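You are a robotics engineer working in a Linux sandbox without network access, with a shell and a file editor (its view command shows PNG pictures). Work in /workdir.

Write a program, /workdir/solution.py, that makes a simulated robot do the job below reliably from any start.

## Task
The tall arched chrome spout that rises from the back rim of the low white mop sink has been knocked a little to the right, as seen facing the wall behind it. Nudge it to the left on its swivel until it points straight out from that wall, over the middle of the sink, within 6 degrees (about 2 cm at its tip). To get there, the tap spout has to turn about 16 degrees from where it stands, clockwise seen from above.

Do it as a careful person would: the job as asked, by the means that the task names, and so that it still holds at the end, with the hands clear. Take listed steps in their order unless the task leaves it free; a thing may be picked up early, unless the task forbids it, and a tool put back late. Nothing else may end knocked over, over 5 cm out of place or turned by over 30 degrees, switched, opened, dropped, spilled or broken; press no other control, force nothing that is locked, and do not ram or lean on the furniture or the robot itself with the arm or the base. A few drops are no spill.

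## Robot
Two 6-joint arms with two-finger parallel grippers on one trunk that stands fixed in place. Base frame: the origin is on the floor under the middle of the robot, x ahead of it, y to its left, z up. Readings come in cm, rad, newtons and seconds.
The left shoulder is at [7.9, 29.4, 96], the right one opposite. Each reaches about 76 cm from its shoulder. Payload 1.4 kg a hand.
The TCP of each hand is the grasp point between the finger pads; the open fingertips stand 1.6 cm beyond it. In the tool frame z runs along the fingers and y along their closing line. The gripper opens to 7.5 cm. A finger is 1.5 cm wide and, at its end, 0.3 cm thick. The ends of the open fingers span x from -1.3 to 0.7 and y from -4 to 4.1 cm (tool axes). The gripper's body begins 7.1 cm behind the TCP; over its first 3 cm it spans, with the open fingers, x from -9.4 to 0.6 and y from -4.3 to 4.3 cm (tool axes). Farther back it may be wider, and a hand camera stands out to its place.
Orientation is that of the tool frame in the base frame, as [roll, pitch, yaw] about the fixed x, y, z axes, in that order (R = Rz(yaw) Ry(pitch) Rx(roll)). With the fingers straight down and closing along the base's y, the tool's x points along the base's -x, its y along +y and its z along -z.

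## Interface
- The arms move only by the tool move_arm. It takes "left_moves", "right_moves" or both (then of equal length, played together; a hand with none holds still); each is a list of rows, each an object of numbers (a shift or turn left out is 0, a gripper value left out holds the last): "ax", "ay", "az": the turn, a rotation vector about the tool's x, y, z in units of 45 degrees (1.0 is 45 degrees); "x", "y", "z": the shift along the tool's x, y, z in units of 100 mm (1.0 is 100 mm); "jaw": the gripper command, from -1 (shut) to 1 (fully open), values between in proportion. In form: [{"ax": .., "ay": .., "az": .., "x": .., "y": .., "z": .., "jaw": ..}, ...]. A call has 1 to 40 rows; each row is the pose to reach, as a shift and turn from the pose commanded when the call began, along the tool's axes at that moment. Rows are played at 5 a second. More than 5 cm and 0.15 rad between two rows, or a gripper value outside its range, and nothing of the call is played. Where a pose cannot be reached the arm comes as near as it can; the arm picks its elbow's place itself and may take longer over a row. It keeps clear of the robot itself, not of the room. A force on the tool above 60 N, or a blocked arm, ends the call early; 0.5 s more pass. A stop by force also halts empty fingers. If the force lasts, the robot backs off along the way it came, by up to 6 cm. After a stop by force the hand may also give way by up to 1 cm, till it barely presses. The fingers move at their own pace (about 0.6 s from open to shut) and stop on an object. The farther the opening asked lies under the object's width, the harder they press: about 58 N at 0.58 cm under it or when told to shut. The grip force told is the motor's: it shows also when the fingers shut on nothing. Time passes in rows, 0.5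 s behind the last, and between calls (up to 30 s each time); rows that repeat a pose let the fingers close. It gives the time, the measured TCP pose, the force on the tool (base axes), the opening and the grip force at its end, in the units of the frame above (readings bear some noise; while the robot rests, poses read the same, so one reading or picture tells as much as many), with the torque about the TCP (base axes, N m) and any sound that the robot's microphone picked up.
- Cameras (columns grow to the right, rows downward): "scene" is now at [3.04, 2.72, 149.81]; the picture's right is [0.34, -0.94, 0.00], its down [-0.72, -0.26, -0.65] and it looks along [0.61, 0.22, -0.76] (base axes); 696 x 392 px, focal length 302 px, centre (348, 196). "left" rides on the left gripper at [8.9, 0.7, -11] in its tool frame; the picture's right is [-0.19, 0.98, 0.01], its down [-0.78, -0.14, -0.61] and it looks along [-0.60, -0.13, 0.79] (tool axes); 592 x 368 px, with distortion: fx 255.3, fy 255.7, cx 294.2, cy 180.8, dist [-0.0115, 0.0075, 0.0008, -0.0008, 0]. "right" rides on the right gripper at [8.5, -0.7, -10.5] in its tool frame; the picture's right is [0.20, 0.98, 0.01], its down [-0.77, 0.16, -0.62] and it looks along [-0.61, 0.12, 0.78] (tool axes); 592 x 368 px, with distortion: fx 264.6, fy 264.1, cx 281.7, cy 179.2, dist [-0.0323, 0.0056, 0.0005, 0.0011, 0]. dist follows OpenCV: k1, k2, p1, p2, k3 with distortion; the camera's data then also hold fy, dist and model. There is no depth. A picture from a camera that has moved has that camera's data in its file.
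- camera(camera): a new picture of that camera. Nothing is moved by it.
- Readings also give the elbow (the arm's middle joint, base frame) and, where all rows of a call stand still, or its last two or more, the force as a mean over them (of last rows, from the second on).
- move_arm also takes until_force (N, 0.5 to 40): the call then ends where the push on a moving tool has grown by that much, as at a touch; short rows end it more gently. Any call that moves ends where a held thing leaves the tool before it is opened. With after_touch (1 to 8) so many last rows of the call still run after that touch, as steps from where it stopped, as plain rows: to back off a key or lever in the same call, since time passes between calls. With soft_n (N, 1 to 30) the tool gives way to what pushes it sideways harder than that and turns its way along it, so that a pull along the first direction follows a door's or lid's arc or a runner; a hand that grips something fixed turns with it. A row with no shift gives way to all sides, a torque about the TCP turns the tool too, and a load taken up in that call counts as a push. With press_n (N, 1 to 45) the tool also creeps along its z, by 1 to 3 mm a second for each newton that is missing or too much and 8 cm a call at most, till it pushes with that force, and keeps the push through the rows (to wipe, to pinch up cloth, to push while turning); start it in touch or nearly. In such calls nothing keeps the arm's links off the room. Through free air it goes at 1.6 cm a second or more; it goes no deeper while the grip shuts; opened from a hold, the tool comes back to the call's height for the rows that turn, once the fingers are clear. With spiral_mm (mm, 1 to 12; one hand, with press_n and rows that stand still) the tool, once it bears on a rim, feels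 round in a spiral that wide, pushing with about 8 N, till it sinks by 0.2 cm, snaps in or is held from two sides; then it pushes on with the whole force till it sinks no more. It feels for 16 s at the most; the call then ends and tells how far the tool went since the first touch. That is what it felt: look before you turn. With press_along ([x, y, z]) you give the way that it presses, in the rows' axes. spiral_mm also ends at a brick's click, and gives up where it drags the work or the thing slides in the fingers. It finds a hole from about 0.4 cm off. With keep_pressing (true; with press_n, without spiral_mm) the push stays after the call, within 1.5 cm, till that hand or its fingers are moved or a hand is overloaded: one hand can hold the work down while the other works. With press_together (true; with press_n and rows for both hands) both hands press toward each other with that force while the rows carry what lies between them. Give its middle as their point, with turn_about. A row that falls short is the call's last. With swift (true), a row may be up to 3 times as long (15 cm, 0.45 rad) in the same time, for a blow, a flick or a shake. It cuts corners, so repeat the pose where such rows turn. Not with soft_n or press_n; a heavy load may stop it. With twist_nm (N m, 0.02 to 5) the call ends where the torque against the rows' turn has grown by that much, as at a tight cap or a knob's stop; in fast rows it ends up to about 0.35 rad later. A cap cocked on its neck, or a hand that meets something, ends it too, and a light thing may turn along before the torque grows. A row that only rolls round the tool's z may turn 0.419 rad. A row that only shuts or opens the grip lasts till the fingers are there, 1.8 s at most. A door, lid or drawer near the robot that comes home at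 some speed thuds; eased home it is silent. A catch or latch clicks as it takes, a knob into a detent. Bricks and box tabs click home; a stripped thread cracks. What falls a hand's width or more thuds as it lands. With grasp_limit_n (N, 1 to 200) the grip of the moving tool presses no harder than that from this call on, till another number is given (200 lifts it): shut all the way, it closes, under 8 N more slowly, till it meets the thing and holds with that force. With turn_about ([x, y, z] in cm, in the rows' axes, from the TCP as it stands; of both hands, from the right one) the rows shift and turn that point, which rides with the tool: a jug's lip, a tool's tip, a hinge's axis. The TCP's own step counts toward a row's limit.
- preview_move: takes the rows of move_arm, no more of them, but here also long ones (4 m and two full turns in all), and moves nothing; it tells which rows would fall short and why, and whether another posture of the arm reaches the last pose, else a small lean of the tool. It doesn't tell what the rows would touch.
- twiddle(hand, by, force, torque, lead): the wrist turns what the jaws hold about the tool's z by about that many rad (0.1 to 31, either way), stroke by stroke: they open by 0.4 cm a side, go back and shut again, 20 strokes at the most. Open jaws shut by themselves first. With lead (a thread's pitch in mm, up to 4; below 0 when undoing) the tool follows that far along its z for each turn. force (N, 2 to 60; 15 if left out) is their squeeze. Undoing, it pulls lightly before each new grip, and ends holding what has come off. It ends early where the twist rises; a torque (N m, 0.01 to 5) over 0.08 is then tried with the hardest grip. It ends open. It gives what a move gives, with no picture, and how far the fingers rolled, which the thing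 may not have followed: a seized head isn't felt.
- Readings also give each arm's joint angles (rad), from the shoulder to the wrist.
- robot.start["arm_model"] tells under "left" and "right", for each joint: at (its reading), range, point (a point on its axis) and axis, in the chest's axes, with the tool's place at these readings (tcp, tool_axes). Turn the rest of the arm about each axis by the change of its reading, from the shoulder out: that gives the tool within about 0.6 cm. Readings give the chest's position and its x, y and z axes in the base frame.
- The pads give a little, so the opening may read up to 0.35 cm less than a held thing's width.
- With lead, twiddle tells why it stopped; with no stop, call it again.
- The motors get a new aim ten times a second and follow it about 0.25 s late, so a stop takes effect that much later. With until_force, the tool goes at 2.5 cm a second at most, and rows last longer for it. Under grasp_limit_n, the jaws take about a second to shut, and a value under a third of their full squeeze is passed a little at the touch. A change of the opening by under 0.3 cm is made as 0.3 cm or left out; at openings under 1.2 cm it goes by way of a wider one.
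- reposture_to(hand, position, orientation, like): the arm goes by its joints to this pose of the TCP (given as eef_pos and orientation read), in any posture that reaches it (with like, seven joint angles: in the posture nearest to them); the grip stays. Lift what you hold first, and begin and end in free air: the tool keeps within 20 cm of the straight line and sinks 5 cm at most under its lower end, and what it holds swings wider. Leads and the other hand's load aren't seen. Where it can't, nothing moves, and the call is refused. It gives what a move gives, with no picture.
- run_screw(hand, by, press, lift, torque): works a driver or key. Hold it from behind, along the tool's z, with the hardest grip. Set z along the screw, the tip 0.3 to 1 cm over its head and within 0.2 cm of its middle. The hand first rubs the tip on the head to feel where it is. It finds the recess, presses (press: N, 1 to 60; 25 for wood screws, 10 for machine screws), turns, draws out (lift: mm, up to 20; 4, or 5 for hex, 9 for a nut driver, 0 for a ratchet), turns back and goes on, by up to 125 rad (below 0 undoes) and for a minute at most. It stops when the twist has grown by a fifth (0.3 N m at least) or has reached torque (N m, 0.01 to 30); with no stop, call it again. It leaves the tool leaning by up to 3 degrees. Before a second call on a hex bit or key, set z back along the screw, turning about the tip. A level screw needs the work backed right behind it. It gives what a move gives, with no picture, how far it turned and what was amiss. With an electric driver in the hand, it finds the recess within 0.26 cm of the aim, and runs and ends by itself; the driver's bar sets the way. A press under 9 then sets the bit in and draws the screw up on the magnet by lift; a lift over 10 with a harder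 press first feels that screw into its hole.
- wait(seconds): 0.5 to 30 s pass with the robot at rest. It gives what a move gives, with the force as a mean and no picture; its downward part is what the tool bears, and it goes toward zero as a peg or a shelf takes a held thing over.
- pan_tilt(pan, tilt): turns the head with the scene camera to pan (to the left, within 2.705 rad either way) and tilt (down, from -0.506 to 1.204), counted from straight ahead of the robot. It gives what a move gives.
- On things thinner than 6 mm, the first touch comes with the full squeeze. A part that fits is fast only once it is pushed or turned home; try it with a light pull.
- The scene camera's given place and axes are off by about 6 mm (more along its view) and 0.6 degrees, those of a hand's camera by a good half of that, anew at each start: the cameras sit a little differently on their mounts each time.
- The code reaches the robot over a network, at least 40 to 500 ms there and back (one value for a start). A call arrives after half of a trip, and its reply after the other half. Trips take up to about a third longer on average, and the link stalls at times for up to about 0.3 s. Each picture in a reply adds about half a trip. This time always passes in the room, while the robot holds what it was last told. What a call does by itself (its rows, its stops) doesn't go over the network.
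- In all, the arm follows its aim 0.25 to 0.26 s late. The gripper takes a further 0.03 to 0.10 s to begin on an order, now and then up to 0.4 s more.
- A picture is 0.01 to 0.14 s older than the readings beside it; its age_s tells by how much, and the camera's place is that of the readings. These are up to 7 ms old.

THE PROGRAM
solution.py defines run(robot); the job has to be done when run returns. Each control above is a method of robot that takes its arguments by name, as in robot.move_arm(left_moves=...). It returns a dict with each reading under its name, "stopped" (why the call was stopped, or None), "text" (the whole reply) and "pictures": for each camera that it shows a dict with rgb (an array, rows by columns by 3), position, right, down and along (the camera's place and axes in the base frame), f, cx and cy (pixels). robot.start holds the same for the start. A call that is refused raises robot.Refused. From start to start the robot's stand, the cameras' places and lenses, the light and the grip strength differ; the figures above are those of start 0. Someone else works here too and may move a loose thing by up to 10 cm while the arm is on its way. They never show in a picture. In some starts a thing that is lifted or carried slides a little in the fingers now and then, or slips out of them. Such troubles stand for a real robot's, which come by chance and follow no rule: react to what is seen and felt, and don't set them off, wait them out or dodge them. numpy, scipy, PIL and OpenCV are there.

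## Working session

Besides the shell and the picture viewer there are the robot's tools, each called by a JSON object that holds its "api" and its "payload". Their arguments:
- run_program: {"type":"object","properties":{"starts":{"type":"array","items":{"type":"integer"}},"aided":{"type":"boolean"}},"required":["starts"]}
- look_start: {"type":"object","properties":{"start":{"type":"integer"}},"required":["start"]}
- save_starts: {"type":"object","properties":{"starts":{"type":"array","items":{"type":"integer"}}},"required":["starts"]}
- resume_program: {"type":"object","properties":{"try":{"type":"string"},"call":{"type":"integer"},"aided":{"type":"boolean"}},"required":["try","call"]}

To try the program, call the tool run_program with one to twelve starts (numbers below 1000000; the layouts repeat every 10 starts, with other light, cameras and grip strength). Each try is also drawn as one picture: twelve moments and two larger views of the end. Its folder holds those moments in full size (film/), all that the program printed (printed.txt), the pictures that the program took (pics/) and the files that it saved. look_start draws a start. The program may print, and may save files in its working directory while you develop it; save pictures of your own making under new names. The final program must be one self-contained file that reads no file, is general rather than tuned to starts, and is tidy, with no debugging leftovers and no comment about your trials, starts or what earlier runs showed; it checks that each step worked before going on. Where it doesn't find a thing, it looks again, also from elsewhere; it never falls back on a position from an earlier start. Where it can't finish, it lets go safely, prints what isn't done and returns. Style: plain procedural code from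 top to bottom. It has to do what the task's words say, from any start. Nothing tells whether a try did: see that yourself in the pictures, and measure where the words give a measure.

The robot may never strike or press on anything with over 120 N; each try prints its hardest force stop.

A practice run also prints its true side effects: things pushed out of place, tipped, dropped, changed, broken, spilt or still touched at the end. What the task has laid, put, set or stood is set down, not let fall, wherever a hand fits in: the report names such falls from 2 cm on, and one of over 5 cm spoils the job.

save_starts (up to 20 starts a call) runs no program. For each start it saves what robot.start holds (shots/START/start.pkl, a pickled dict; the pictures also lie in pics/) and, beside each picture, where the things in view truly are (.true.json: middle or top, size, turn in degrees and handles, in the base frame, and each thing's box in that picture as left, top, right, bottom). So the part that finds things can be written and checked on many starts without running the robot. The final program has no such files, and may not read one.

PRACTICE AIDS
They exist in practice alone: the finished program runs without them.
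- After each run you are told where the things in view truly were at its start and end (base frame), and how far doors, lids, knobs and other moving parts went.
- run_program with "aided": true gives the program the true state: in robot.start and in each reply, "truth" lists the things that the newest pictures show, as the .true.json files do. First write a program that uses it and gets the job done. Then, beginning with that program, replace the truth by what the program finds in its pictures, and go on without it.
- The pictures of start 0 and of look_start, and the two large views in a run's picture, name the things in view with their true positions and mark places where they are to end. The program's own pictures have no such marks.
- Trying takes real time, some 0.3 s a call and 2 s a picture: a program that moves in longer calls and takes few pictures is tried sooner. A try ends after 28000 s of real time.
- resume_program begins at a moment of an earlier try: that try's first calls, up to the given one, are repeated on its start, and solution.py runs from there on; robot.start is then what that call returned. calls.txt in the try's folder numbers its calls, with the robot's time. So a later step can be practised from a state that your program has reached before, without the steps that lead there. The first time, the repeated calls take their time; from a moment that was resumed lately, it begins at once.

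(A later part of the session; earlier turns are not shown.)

{"api": "run_program", "payload": {"starts": [31418,52768,77778,90218,123458,404048,650001,718282,830004,999995,271826,555559]}}

```text
start 31418: the program ran to its end; ended at 45 s after 34 calls; force stops 0; side effects: none; picture: runs/019_start31418/film.png
truly, at the start (base frame, cm): tap spout middle [78.8, -7.7, 67.5], turned to 16.0 degrees (shut 0.0, open 60.0); doser water valve middle [65.1, -29.8, 99.4], turned to 90.0 degrees (shut 0.0, open 90.0); doser tap middle [74.1, -15.3, 100.3], turned to 0.0 degrees (shut 0.0, open 90.0)
truly, at the end (base frame, cm): tap spout middle [80.2, -6.0, 67.5], turned to 0.6 degrees (shut 0.0, open 60.0); sixth locker latch middle [88.7, 38.1, 76.4], turned to 90.0 degrees (shut 0.0, open 90.0); doser water valve middle [65.1, -29.8, 99.4], turned to 90.0 degrees (shut 0.0, open 90.0)
truly, parts that move: tap spout turns from 0 (shut) to 60 (open) degrees: 16 at the start, 0.6 to 16 on the way, 0.6 at the end; doser water valve turns from 0 (shut) to 90 (open) degrees: 90 at the start, 90 to 90 on the way, 90 at the end; doser tap turns from 0 (shut) to 90 (open) degrees: 0 at the start, 0 to 0 on the way, 0 at the end; sixth locker latch turns from 0 (shut) to 90 (open) degrees: 90 at the start, 90 to 90 on the way, 90 at the end; tap lever turns from 0 (shut) to 40 (open) degrees: 0 at the start, 0 to 0 on the way, 0 at the end
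The spout points +15.4 degrees to the right of straight out.
The spout points +0.1 degrees to the right of straight out.
Done: the spout points straight out over the sink, and the hands are clear.

start 52768: the program ran to its end; ended at 44 s after 35 calls; force stops 0; side effects: none; picture: runs/019_start52768/film.png
truly, at the start (base frame, cm): tap spout middle [78.8, -7.7, 67.5], turned to 16.0 degrees (shut 0.0, open 60.0); doser water valve middle [65.1, -29.8, 99.4], turned to 90.0 degrees (shut 0.0, open 90.0); doser tap middle [74.1, -15.3, 100.3], turned to 0.0 degrees (shut 0.0, open 90.0)
truly, at the end (base frame, cm): tap spout middle [80.5, -5.7, 67.5], turned to -1.6 degrees (shut 0.0, open 60.0); sixth locker latch middle [88.7, 38.1, 76.4], turned to 90.0 degrees (shut 0.0, open 90.0); doser water valve middle [65.1, -29.8, 99.4], turned to 90.0 degrees (shut 0.0, open 90.0)
truly, parts that move: tap spout turns from 0 (shut) to 60 (open) degrees: 16 at the start, -1.6 to 16 on the way, -1.6 at the end; doser water valve turns from 0 (shut) to 90 (open) degrees: 90 at the start, 90 to 90 on the way, 90 at the end; doser tap turns from 0 (shut) to 90 (open) degrees: 0 at the start, 0 to 0 on the way, 0 at the end; sixth locker latch turns from 0 (shut) to 90 (open) degrees: 90 at the start, 90 to 90 on the way, 90 at the end; tap lever turns from 0 (shut) to 40 (open) degrees: -0 at the start, -0 to -0 on the way, -0 at the end
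The spout points +15.7 degrees to the right of straight out.
The spout points -1.8 degrees to the right of straight out.
Done: the spout points straight out over the sink, and the hands are clear.

start 77778: the program ran to its end; ended at 47 s after 34 calls; force stops 0; side effects: none; picture: runs/019_start77778/film.png
truly, at the start (base frame, cm): tap spout middle [78.8, -7.7, 67.5], turned to 16.0 degrees (shut 0.0, open 60.0); doser water valve middle [65.1, -29.8, 99.4], turned to 90.0 degrees (shut 0.0, open 90.0); doser tap middle [74.1, -15.3, 100.3], turned to 0.0 degrees (shut 0.0, open 90.0)
truly, at the end (base frame, cm): tap spout middle [80.2, -6.0, 67.5], turned to 1.1 degrees (shut 0.0, open 60.0); sixth locker latch middle [88.7, 38.1, 76.4], turned to 90.0 degrees (shut 0.0, open 90.0); doser water valve middle [65.1, -29.8, 99.4], turned to 90.0 degrees (shut 0.0, open 90.0)
truly, parts that move: tap spout turns from 0 (shut) to 60 (open) degrees: 16 at the start, 1.1 to 16 on the way, 1.1 at the end; doser water valve turns from 0 (shut) to 90 (open) degrees: 90 at the start, 90 to 90 on the way, 90 at the end; doser tap turns from 0 (shut) to 90 (open) degrees: 0 at the start, 0 to 0 on the way, 0 at the end; sixth locker latch turns from 0 (shut) to 90 (open) degrees: 90 at the start, 90 to 90 on the way, 90 at the end; tap lever turns from 0 (shut) to 40 (open) degrees: -0 at the start, -0 to -0 on the way, -0 at the end
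The spout points +15.5 degrees to the right of straight out.
The spout points +0.7 degrees to the right of straight out.
Done: the spout points straight out over the sink, and the hands are clear.

start 90218: the program ran to its end; ended at 41 s after 34 calls; force stops 0; side effects: none; picture: runs/019_start90218/film.png
truly, at the start (base frame, cm): tap spout middle [78.8, -7.7, 67.5], turned to 16.0 degrees (shut 0.0, open 60.0); doser water valve middle [65.1, -29.8, 99.4], turned to 90.0 degrees (shut 0.0, open 90.0); doser tap middle [74.1, -15.3, 100.3], turned to 0.0 degrees (shut 0.0, open 90.0)
truly, at the end (base frame, cm): tap spout middle [80.1, -6.1, 67.5], turned to 2.2 degrees (shut 0.0, open 60.0); sixth locker latch middle [88.7, 38.1, 76.4], turned to 90.0 degrees (shut 0.0, open 90.0); doser water valve middle [65.1, -29.8, 99.4], turned to 90.0 degrees (shut 0.0, open 90.0)
truly, parts that move: tap spout turns from 0 (shut) to 60 (open) degrees: 16 at the start, 2.2 to 16 on the way, 2.2 at the end; doser water valve turns from 0 (shut) to 90 (open) degrees: 90 at the start, 90 to 90 on the way, 90 at the end; doser tap turns from 0 (shut) to 90 (open) degrees: 0 at the start, 0 to 0 on the way, 0 at the end; sixth locker latch turns from 0 (shut) to 90 (open) degrees: 90 at the start, 90 to 90 on the way, 90 at the end; tap lever turns from 0 (shut) to 40 (open) degrees: 0 at the start, 0 to 0 on the way, 0 at the end
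The spout points +15.6 degrees to the right of straight out.
The spout points +1.4 degrees to the right of straight out.
Done: the spout points straight out over the sink, and the hands are clear.

start 123458: the program ran to its end; ended at 43 s after 34 calls; force stops 0; side effects: none; picture: runs/019_start123458/film.png
truly, at the start (base frame, cm): tap spout middle [78.8, -7.7, 67.5], turned to 16.0 degrees (shut 0.0, open 60.0); doser water valve middle [65.1, -29.8, 99.4], turned to 90.0 degrees (shut 0.0, open 90.0); doser tap middle [74.1, -15.3, 100.3], turned to 0.0 degrees (shut 0.0, open 90.0)
truly, at the end (base frame, cm): tap spout middle [80.2, -6.0, 67.5], turned to 0.6 degrees (shut 0.0, open 60.0); sixth locker latch middle [88.7, 38.1, 76.4], turned to 90.0 degrees (shut 0.0, open 90.0); doser water valve middle [65.1, -29.8, 99.4], turned to 90.0 degrees (shut 0.0, open 90.0)
truly, parts that move: tap spout turns from 0 (shut) to 60 (open) degrees: 16 at the start, 0.6 to 16 on the way, 0.6 at the end; doser water valve turns from 0 (shut) to 90 (open) degrees: 90 at the start, 90 to 90 on the way, 90 at the end; doser tap turns from 0 (shut) to 90 (open) degrees: 0 at the start, 0 to 0 on the way, 0 at the end; sixth locker latch turns from 0 (shut) to 90 (open) degrees: 90 at the start, 90 to 90 on the way, 90 at the end; tap lever turns from 0 (shut) to 40 (open) degrees: -0 at the start, -0 to -0 on the way, -0 at the end
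The spout points +15.5 degrees to the right of straight out.
The spout points -0.1 degrees to the right of straight out.
Done: the spout points straight out over the sink, and the hands are clear.

start 404048: the program ran to its end; ended at 52 s after 34 calls; force stops 0; side effects: none; picture: runs/019_start404048/film.png
truly, at the start (base frame, cm): tap spout middle [78.8, -7.7, 67.5], turned to 16.0 degrees (shut 0.0, open 60.0); doser water valve middle [65.1, -29.8, 99.4], turned to 90.0 degrees (shut 0.0, open 90.0); doser tap middle [74.1, -15.3, 100.3], turned to 0.0 degrees (shut 0.0, open 90.0)
truly, at the end (base frame, cm): tap spout middle [80.4, -5.8, 67.5], turned to -1.0 degrees (shut 0.0, open 60.0); sixth locker latch middle [88.7, 38.1, 76.4], turned to 90.0 degrees (shut 0.0, open 90.0); doser water valve middle [65.1, -29.8, 99.4], turned to 90.0 degrees (shut 0.0, open 90.0); doser tap middle [74.1, -15.3, 100.3], turned to 0.0 degrees (shut 0.0, open 90.0)
truly, parts that move: tap spout turns from 0 (shut) to 60 (open) degrees: 16 at the start, -1 to 16 on the way, -1 at the end; doser water valve turns from 0 (shut) to 90 (open) degrees: 90 at the start, 90 to 90 on the way, 90 at the end; doser tap turns from 0 (shut) to 90 (open) degrees: 0 at the start, 0 to 0 on the way, 0 at the end; sixth locker latch turns from 0 (shut) to 90 (open) degrees: 90 at the start, 90 to 90 on the way, 90 at the end; tap lever turns from 0 (shut) to 40 (open) degrees: -0 at the start, -0 to -0 on the way, -0 at the end
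The spout points +15.6 degrees to the right of straight out.
The spout points -1.4 degrees to the right of straight out.
Done: the spout points straight out over the sink, and the hands are clear.

start 650001: the program ran to its end; ended at 45 s after 30 calls; force stops 0; side effects: none; picture: runs/019_start650001/film.png
truly, at the start (base frame, cm): tap spout middle [74.9, -1.9, 67.4], turned to 16.0 degrees (shut 0.0, open 60.0); doser water valve middle [63.1, -25.1, 99.3], turned to 90.0 degrees (shut 0.0, open 90.0); doser tap middle [70.8, -9.9, 100.2], turned to 0.0 degrees (shut 0.0, open 90.0); sixth locker latch middle [80.7, 44.6, 76.3], turned to 90.0 degrees (shut 0.0, open 90.0)
truly, at the end (base frame, cm): tap spout middle [76.2, 0.1, 67.4], turned to -0.3 degrees (shut 0.0, open 60.0); sixth locker latch middle [80.7, 44.6, 76.3], turned to 90.0 degrees (shut 0.0, open 90.0); doser water valve middle [63.1, -25.1, 99.3], turned to 90.0 degrees (shut 0.0, open 90.0)
truly, parts that move: tap spout turns from 0 (shut) to 60 (open) degrees: 16 at the start, -0.3 to 16 on the way, -0.3 at the end; doser water valve turns from 0 (shut) to 90 (open) degrees: 90 at the start, 90 to 90 on the way, 90 at the end; doser tap turns from 0 (shut) to 90 (open) degrees: 0 at the start, 0 to 0 on the way, 0 at the end; sixth locker latch turns from 0 (shut) to 90 (open) degrees: 90 at the start, 90 to 90 on the way, 90 at the end; tap lever turns from 0 (shut) to 40 (open) degrees: -0 at the start, -0 to -0 on the way, -0 at the end
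The spout points +15.6 degrees to the right of straight out.
The spout points -0.9 degrees to the right of straight out.
Done: the spout points straight out over the sink, and the hands are clear.

start 718282: the program ran to its end; ended at 45 s after 30 calls; force stops 0; side effects: none; picture: runs/019_start718282/film.png
truly, at the start (base frame, cm): tap spout middle [74.0, 5.5, 68.7], turned to 16.0 degrees (shut 0.0, open 60.0); doser water valve middle [63.3, -18.2, 100.5], turned to 90.0 degrees (shut 0.0, open 90.0); doser tap middle [70.3, -2.7, 101.5], turned to 0.0 degrees (shut 0.0, open 90.0)
truly, at the end (base frame, cm): tap spout middle [75.2, 7.5, 68.7], turned to -0.0 degrees (shut 0.0, open 60.0); sixth locker latch middle [77.9, 52.2, 77.6], turned to 90.0 degrees (shut 0.0, open 90.0); doser water valve middle [63.3, -18.2, 100.5], turned to 90.0 degrees (shut 0.0, open 90.0)
truly, parts that move: tap spout turns from 0 (shut) to 60 (open) degrees: 16 at the start, -0 to 16 on the way, -0 at the end; doser water valve turns from 0 (shut) to 90 (open) degrees: 90 at the start, 90 to 90 on the way, 90 at the end; doser tap turns from 0 (shut) to 90 (open) degrees: 0 at the start, 0 to 0 on the way, 0 at the end; sixth locker latch turns from 0 (shut) to 90 (open) degrees: 90 at the start, 90 to 90 on the way, 90 at the end; tap lever turns from 0 (shut) to 40 (open) degrees: -0 at the start, -0 to -0 on the way, -0 at the end
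The spout points +15.8 degrees to the right of straight out.
The spout points -0.4 degrees to the right of straight out.
Done: the spout points straight out over the sink, and the hands are clear.

start 830004: the program ran to its end; ended at 45 s after 31 calls; force stops 0; side effects: none; picture: runs/019_start830004/film.png
truly, at the start (base frame, cm): tap spout middle [71.1, -9.9, 68.8], turned to 16.0 degrees (shut 0.0, open 60.0); doser water valve middle [57.2, -31.8, 100.6], turned to 90.0 degrees (shut 0.0, open 90.0); doser tap middle [66.3, -17.4, 101.6], turned to 0.0 degrees (shut 0.0, open 90.0)
truly, at the end (base frame, cm): tap spout middle [72.6, -8.0, 68.8], turned to -0.5 degrees (shut 0.0, open 60.0); sixth locker latch middle [81.3, 35.9, 77.7], turned to 90.0 degrees (shut 0.0, open 90.0); doser water valve middle [57.2, -31.8, 100.6], turned to 90.0 degrees (shut 0.0, open 90.0)
truly, parts that move: tap spout turns from 0 (shut) to 60 (open) degrees: 16 at the start, -0.5 to 16 on the way, -0.5 at the end; doser water valve turns from 0 (shut) to 90 (open) degrees: 90 at the start, 90 to 90 on the way, 90 at the end; doser tap turns from 0 (shut) to 90 (open) degrees: 0 at the start, 0 to 0 on the way, 0 at the end; sixth locker latch turns from 0 (shut) to 90 (open) degrees: 90 at the start, 90 to 90 on the way, 90 at the end; tap lever turns from 0 (shut) to 40 (open) degrees: -0 at the start, -0 to -0 on the way, -0 at the end
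The spout points +15.5 degrees to the right of straight out.
The spout points -1.3 degrees to the right of straight out.
Done: the spout points straight out over the sink, and the hands are clear.

start 999995: the program ran to its end; ended at 43 s after 31 calls; force stops 0; side effects: none; picture: runs/019_start999995/film.png
truly, at the start (base frame, cm): tap spout middle [54.4, 46.6, 67.3], turned to 16.0 degrees (shut 0.0, open 60.0); doser tap middle [56.1, 37.8, 100.1], turned to 0.0 degrees (shut 0.0, open 90.0); doser water valve middle [59.3, 21.1, 99.1], turned to 90.0 degrees (shut 0.0, open 90.0)
truly, at the end (base frame, cm): tap spout middle [54.2, 48.9, 67.3], turned to 0.6 degrees (shut 0.0, open 60.0); doser water valve middle [59.3, 21.1, 99.1], turned to 90.0 degrees (shut 0.0, open 90.0)
truly, parts that move: tap spout turns from 0 (shut) to 60 (open) degrees: 16 at the start, 0.6 to 16 on the way, 0.6 at the end; doser tap turns from 0 (shut) to 90 (open) degrees: 0 at the start, 0 to 0 on the way, 0 at the end; doser water valve turns from 0 (shut) to 90 (open) degrees: 90 at the start, 90 to 90 on the way, 90 at the end; third locker latch turns from 0 (shut) to 90 (open) degrees: 90 at the start, 90 to 90 on the way, 90 at the end; tap lever turns from 0 (shut) to 40 (open) degrees: -0 at the start, -0 to -0 on the way, -0 at the end
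The spout points +15.6 degrees to the right of straight out.
The spout points -0.3 degrees to the right of straight out.
Done: the spout points straight out over the sink, and the hands are clear.

start 271826: the program ran to its end; ended at 48 s after 39 calls; force stops 0; side effects: none; picture: runs/019_start271826/film.png
truly, at the start (base frame, cm): tap spout middle [51.8, 51.7, 68.2], turned to 16.0 degrees (shut 0.0, open 60.0); doser tap middle [54.0, 43.1, 101.0], turned to 0.0 degrees (shut 0.0, open 90.0); doser water valve middle [58.3, 26.6, 100.0], turned to 90.0 degrees (shut 0.0, open 90.0)
truly, at the end (base frame, cm): tap spout middle [51.5, 54.0, 68.2], turned to 0.5 degrees (shut 0.0, open 60.0)
truly, parts that move: tap spout turns from 0 (shut) to 60 (open) degrees: 16 at the start, 0.5 to 16 on the way, 0.5 at the end; doser tap turns from 0 (shut) to 90 (open) degrees: 0 at the start, 0 to 0 on the way, 0 at the end; doser water valve turns from 0 (shut) to 90 (open) degrees: 90 at the start, 90 to 90 on the way, 90 at the end; tap lever turns from 0 (shut) to 40 (open) degrees: -0 at the start, -0 to -0 on the way, -0 at the end
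The spout points +15.4 degrees to the right of straight out.
The spout points -0.2 degrees to the right of straight out.
Done: the spout points straight out over the sink, and the hands are clear.

start 555559: the program ran to its end; ended at 44 s after 30 calls; force stops 0; side effects: none; picture: runs/019_start555559/film.png
truly, at the start (base frame, cm): tap spout middle [70.4, -3.4, 68.9], turned to 16.0 degrees (shut 0.0, open 60.0); doser water valve middle [57.0, -25.7, 100.7], turned to 90.0 degrees (shut 0.0, open 90.0); doser tap middle [65.8, -11.1, 101.7], turned to 0.0 degrees (shut 0.0, open 90.0)
truly, at the end (base frame, cm): tap spout middle [72.0, -1.4, 68.9], turned to -1.4 degrees (shut 0.0, open 60.0); sixth locker latch middle [79.7, 42.5, 77.8], turned to 90.0 degrees (shut 0.0, open 90.0); doser water valve middle [57.0, -25.7, 100.7], turned to 90.0 degrees (shut 0.0, open 90.0)
truly, parts that move: tap spout turns from 0 (shut) to 60 (open) degrees: 16 at the start, -1.4 to 16 on the way, -1.4 at the end; doser water valve turns from 0 (shut) to 90 (open) degrees: 90 at the start, 90 to 90 on the way, 90 at the end; doser tap turns from 0 (shut) to 90 (open) degrees: 0 at the start, 0 to 0 on the way, 0 at the end; sixth locker latch turns from 0 (shut) to 90 (open) degrees: 90 at the start, 90 to 90 on the way, 90 at the end; tap lever turns from 0 (shut) to 40 (open) degrees: 0 at the start, 0 to 0 on the way, 0 at the end
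The spout points +15.7 degrees to the right of straight out.
The spout points -1.7 degrees to the right of straight out.
Done: the spout points straight out over the sink, and the hands are clear.
```

```bash
cd /workdir && head -18 runs/019_start271826/calls.txt; cmp main.py solution.py && echo same
```

```text
1 3.2 s preview_move
2 4.5 s move_arm
3 4.6 s preview_move
4 6.0 s move_arm
5 7.9 s pan_tilt
6 8.0 s camera
7 8.1 s camera
8 8.2 s camera
9 11.9 s preview_move
10 13.4 s move_arm
11 13.5 s preview_move
12 15.9 s move_arm
13 17.5 s pan_tilt
14 17.6 s camera
15 18.2 s preview_move
16 20.8 s move_arm
17 21.9 s pan_tilt
18 22.0 s camera
same
```

View /workdir/runs/019_start271826/film.png

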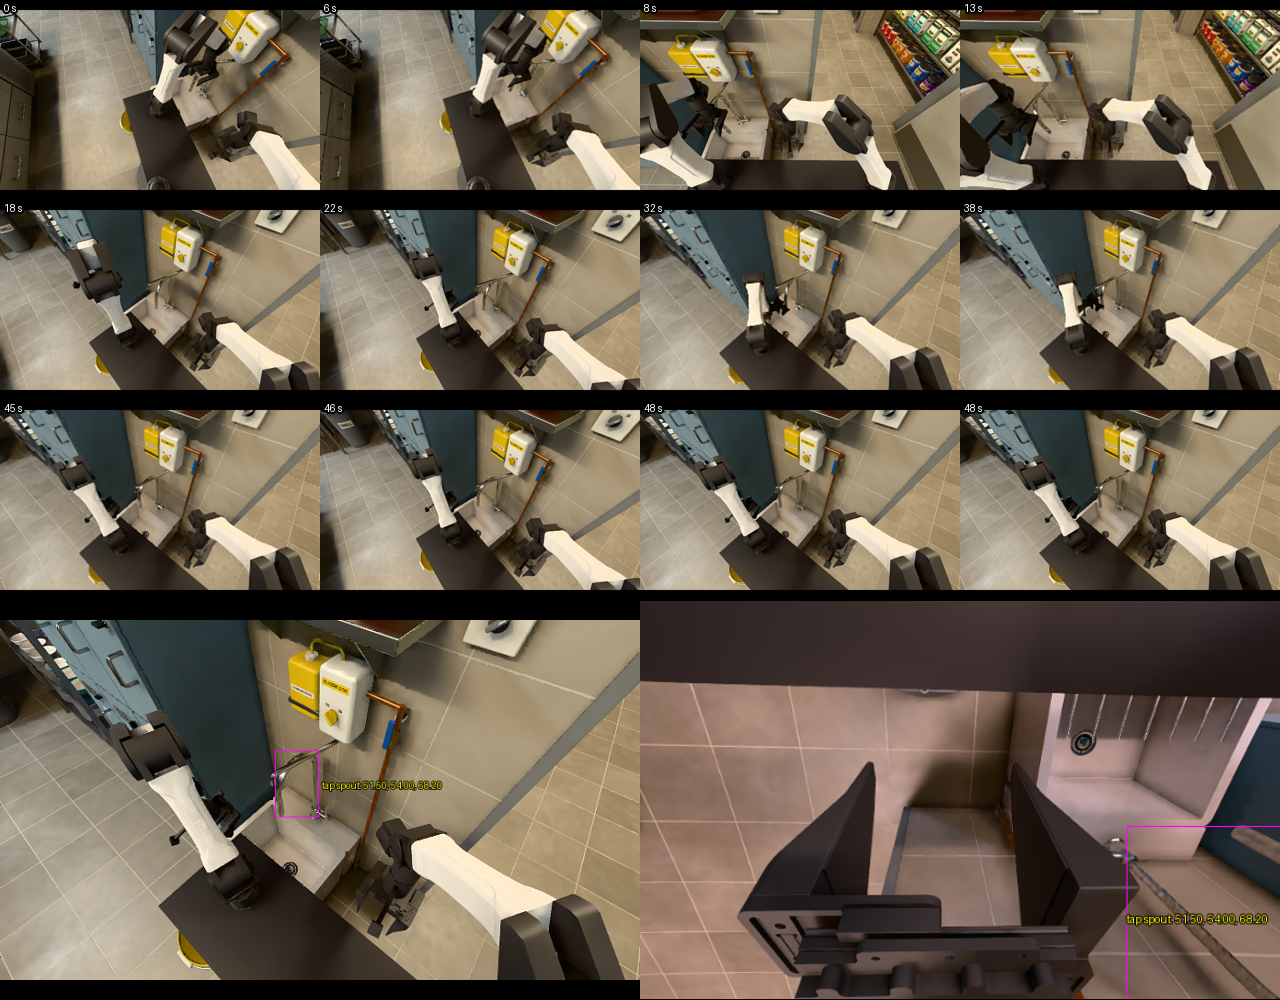

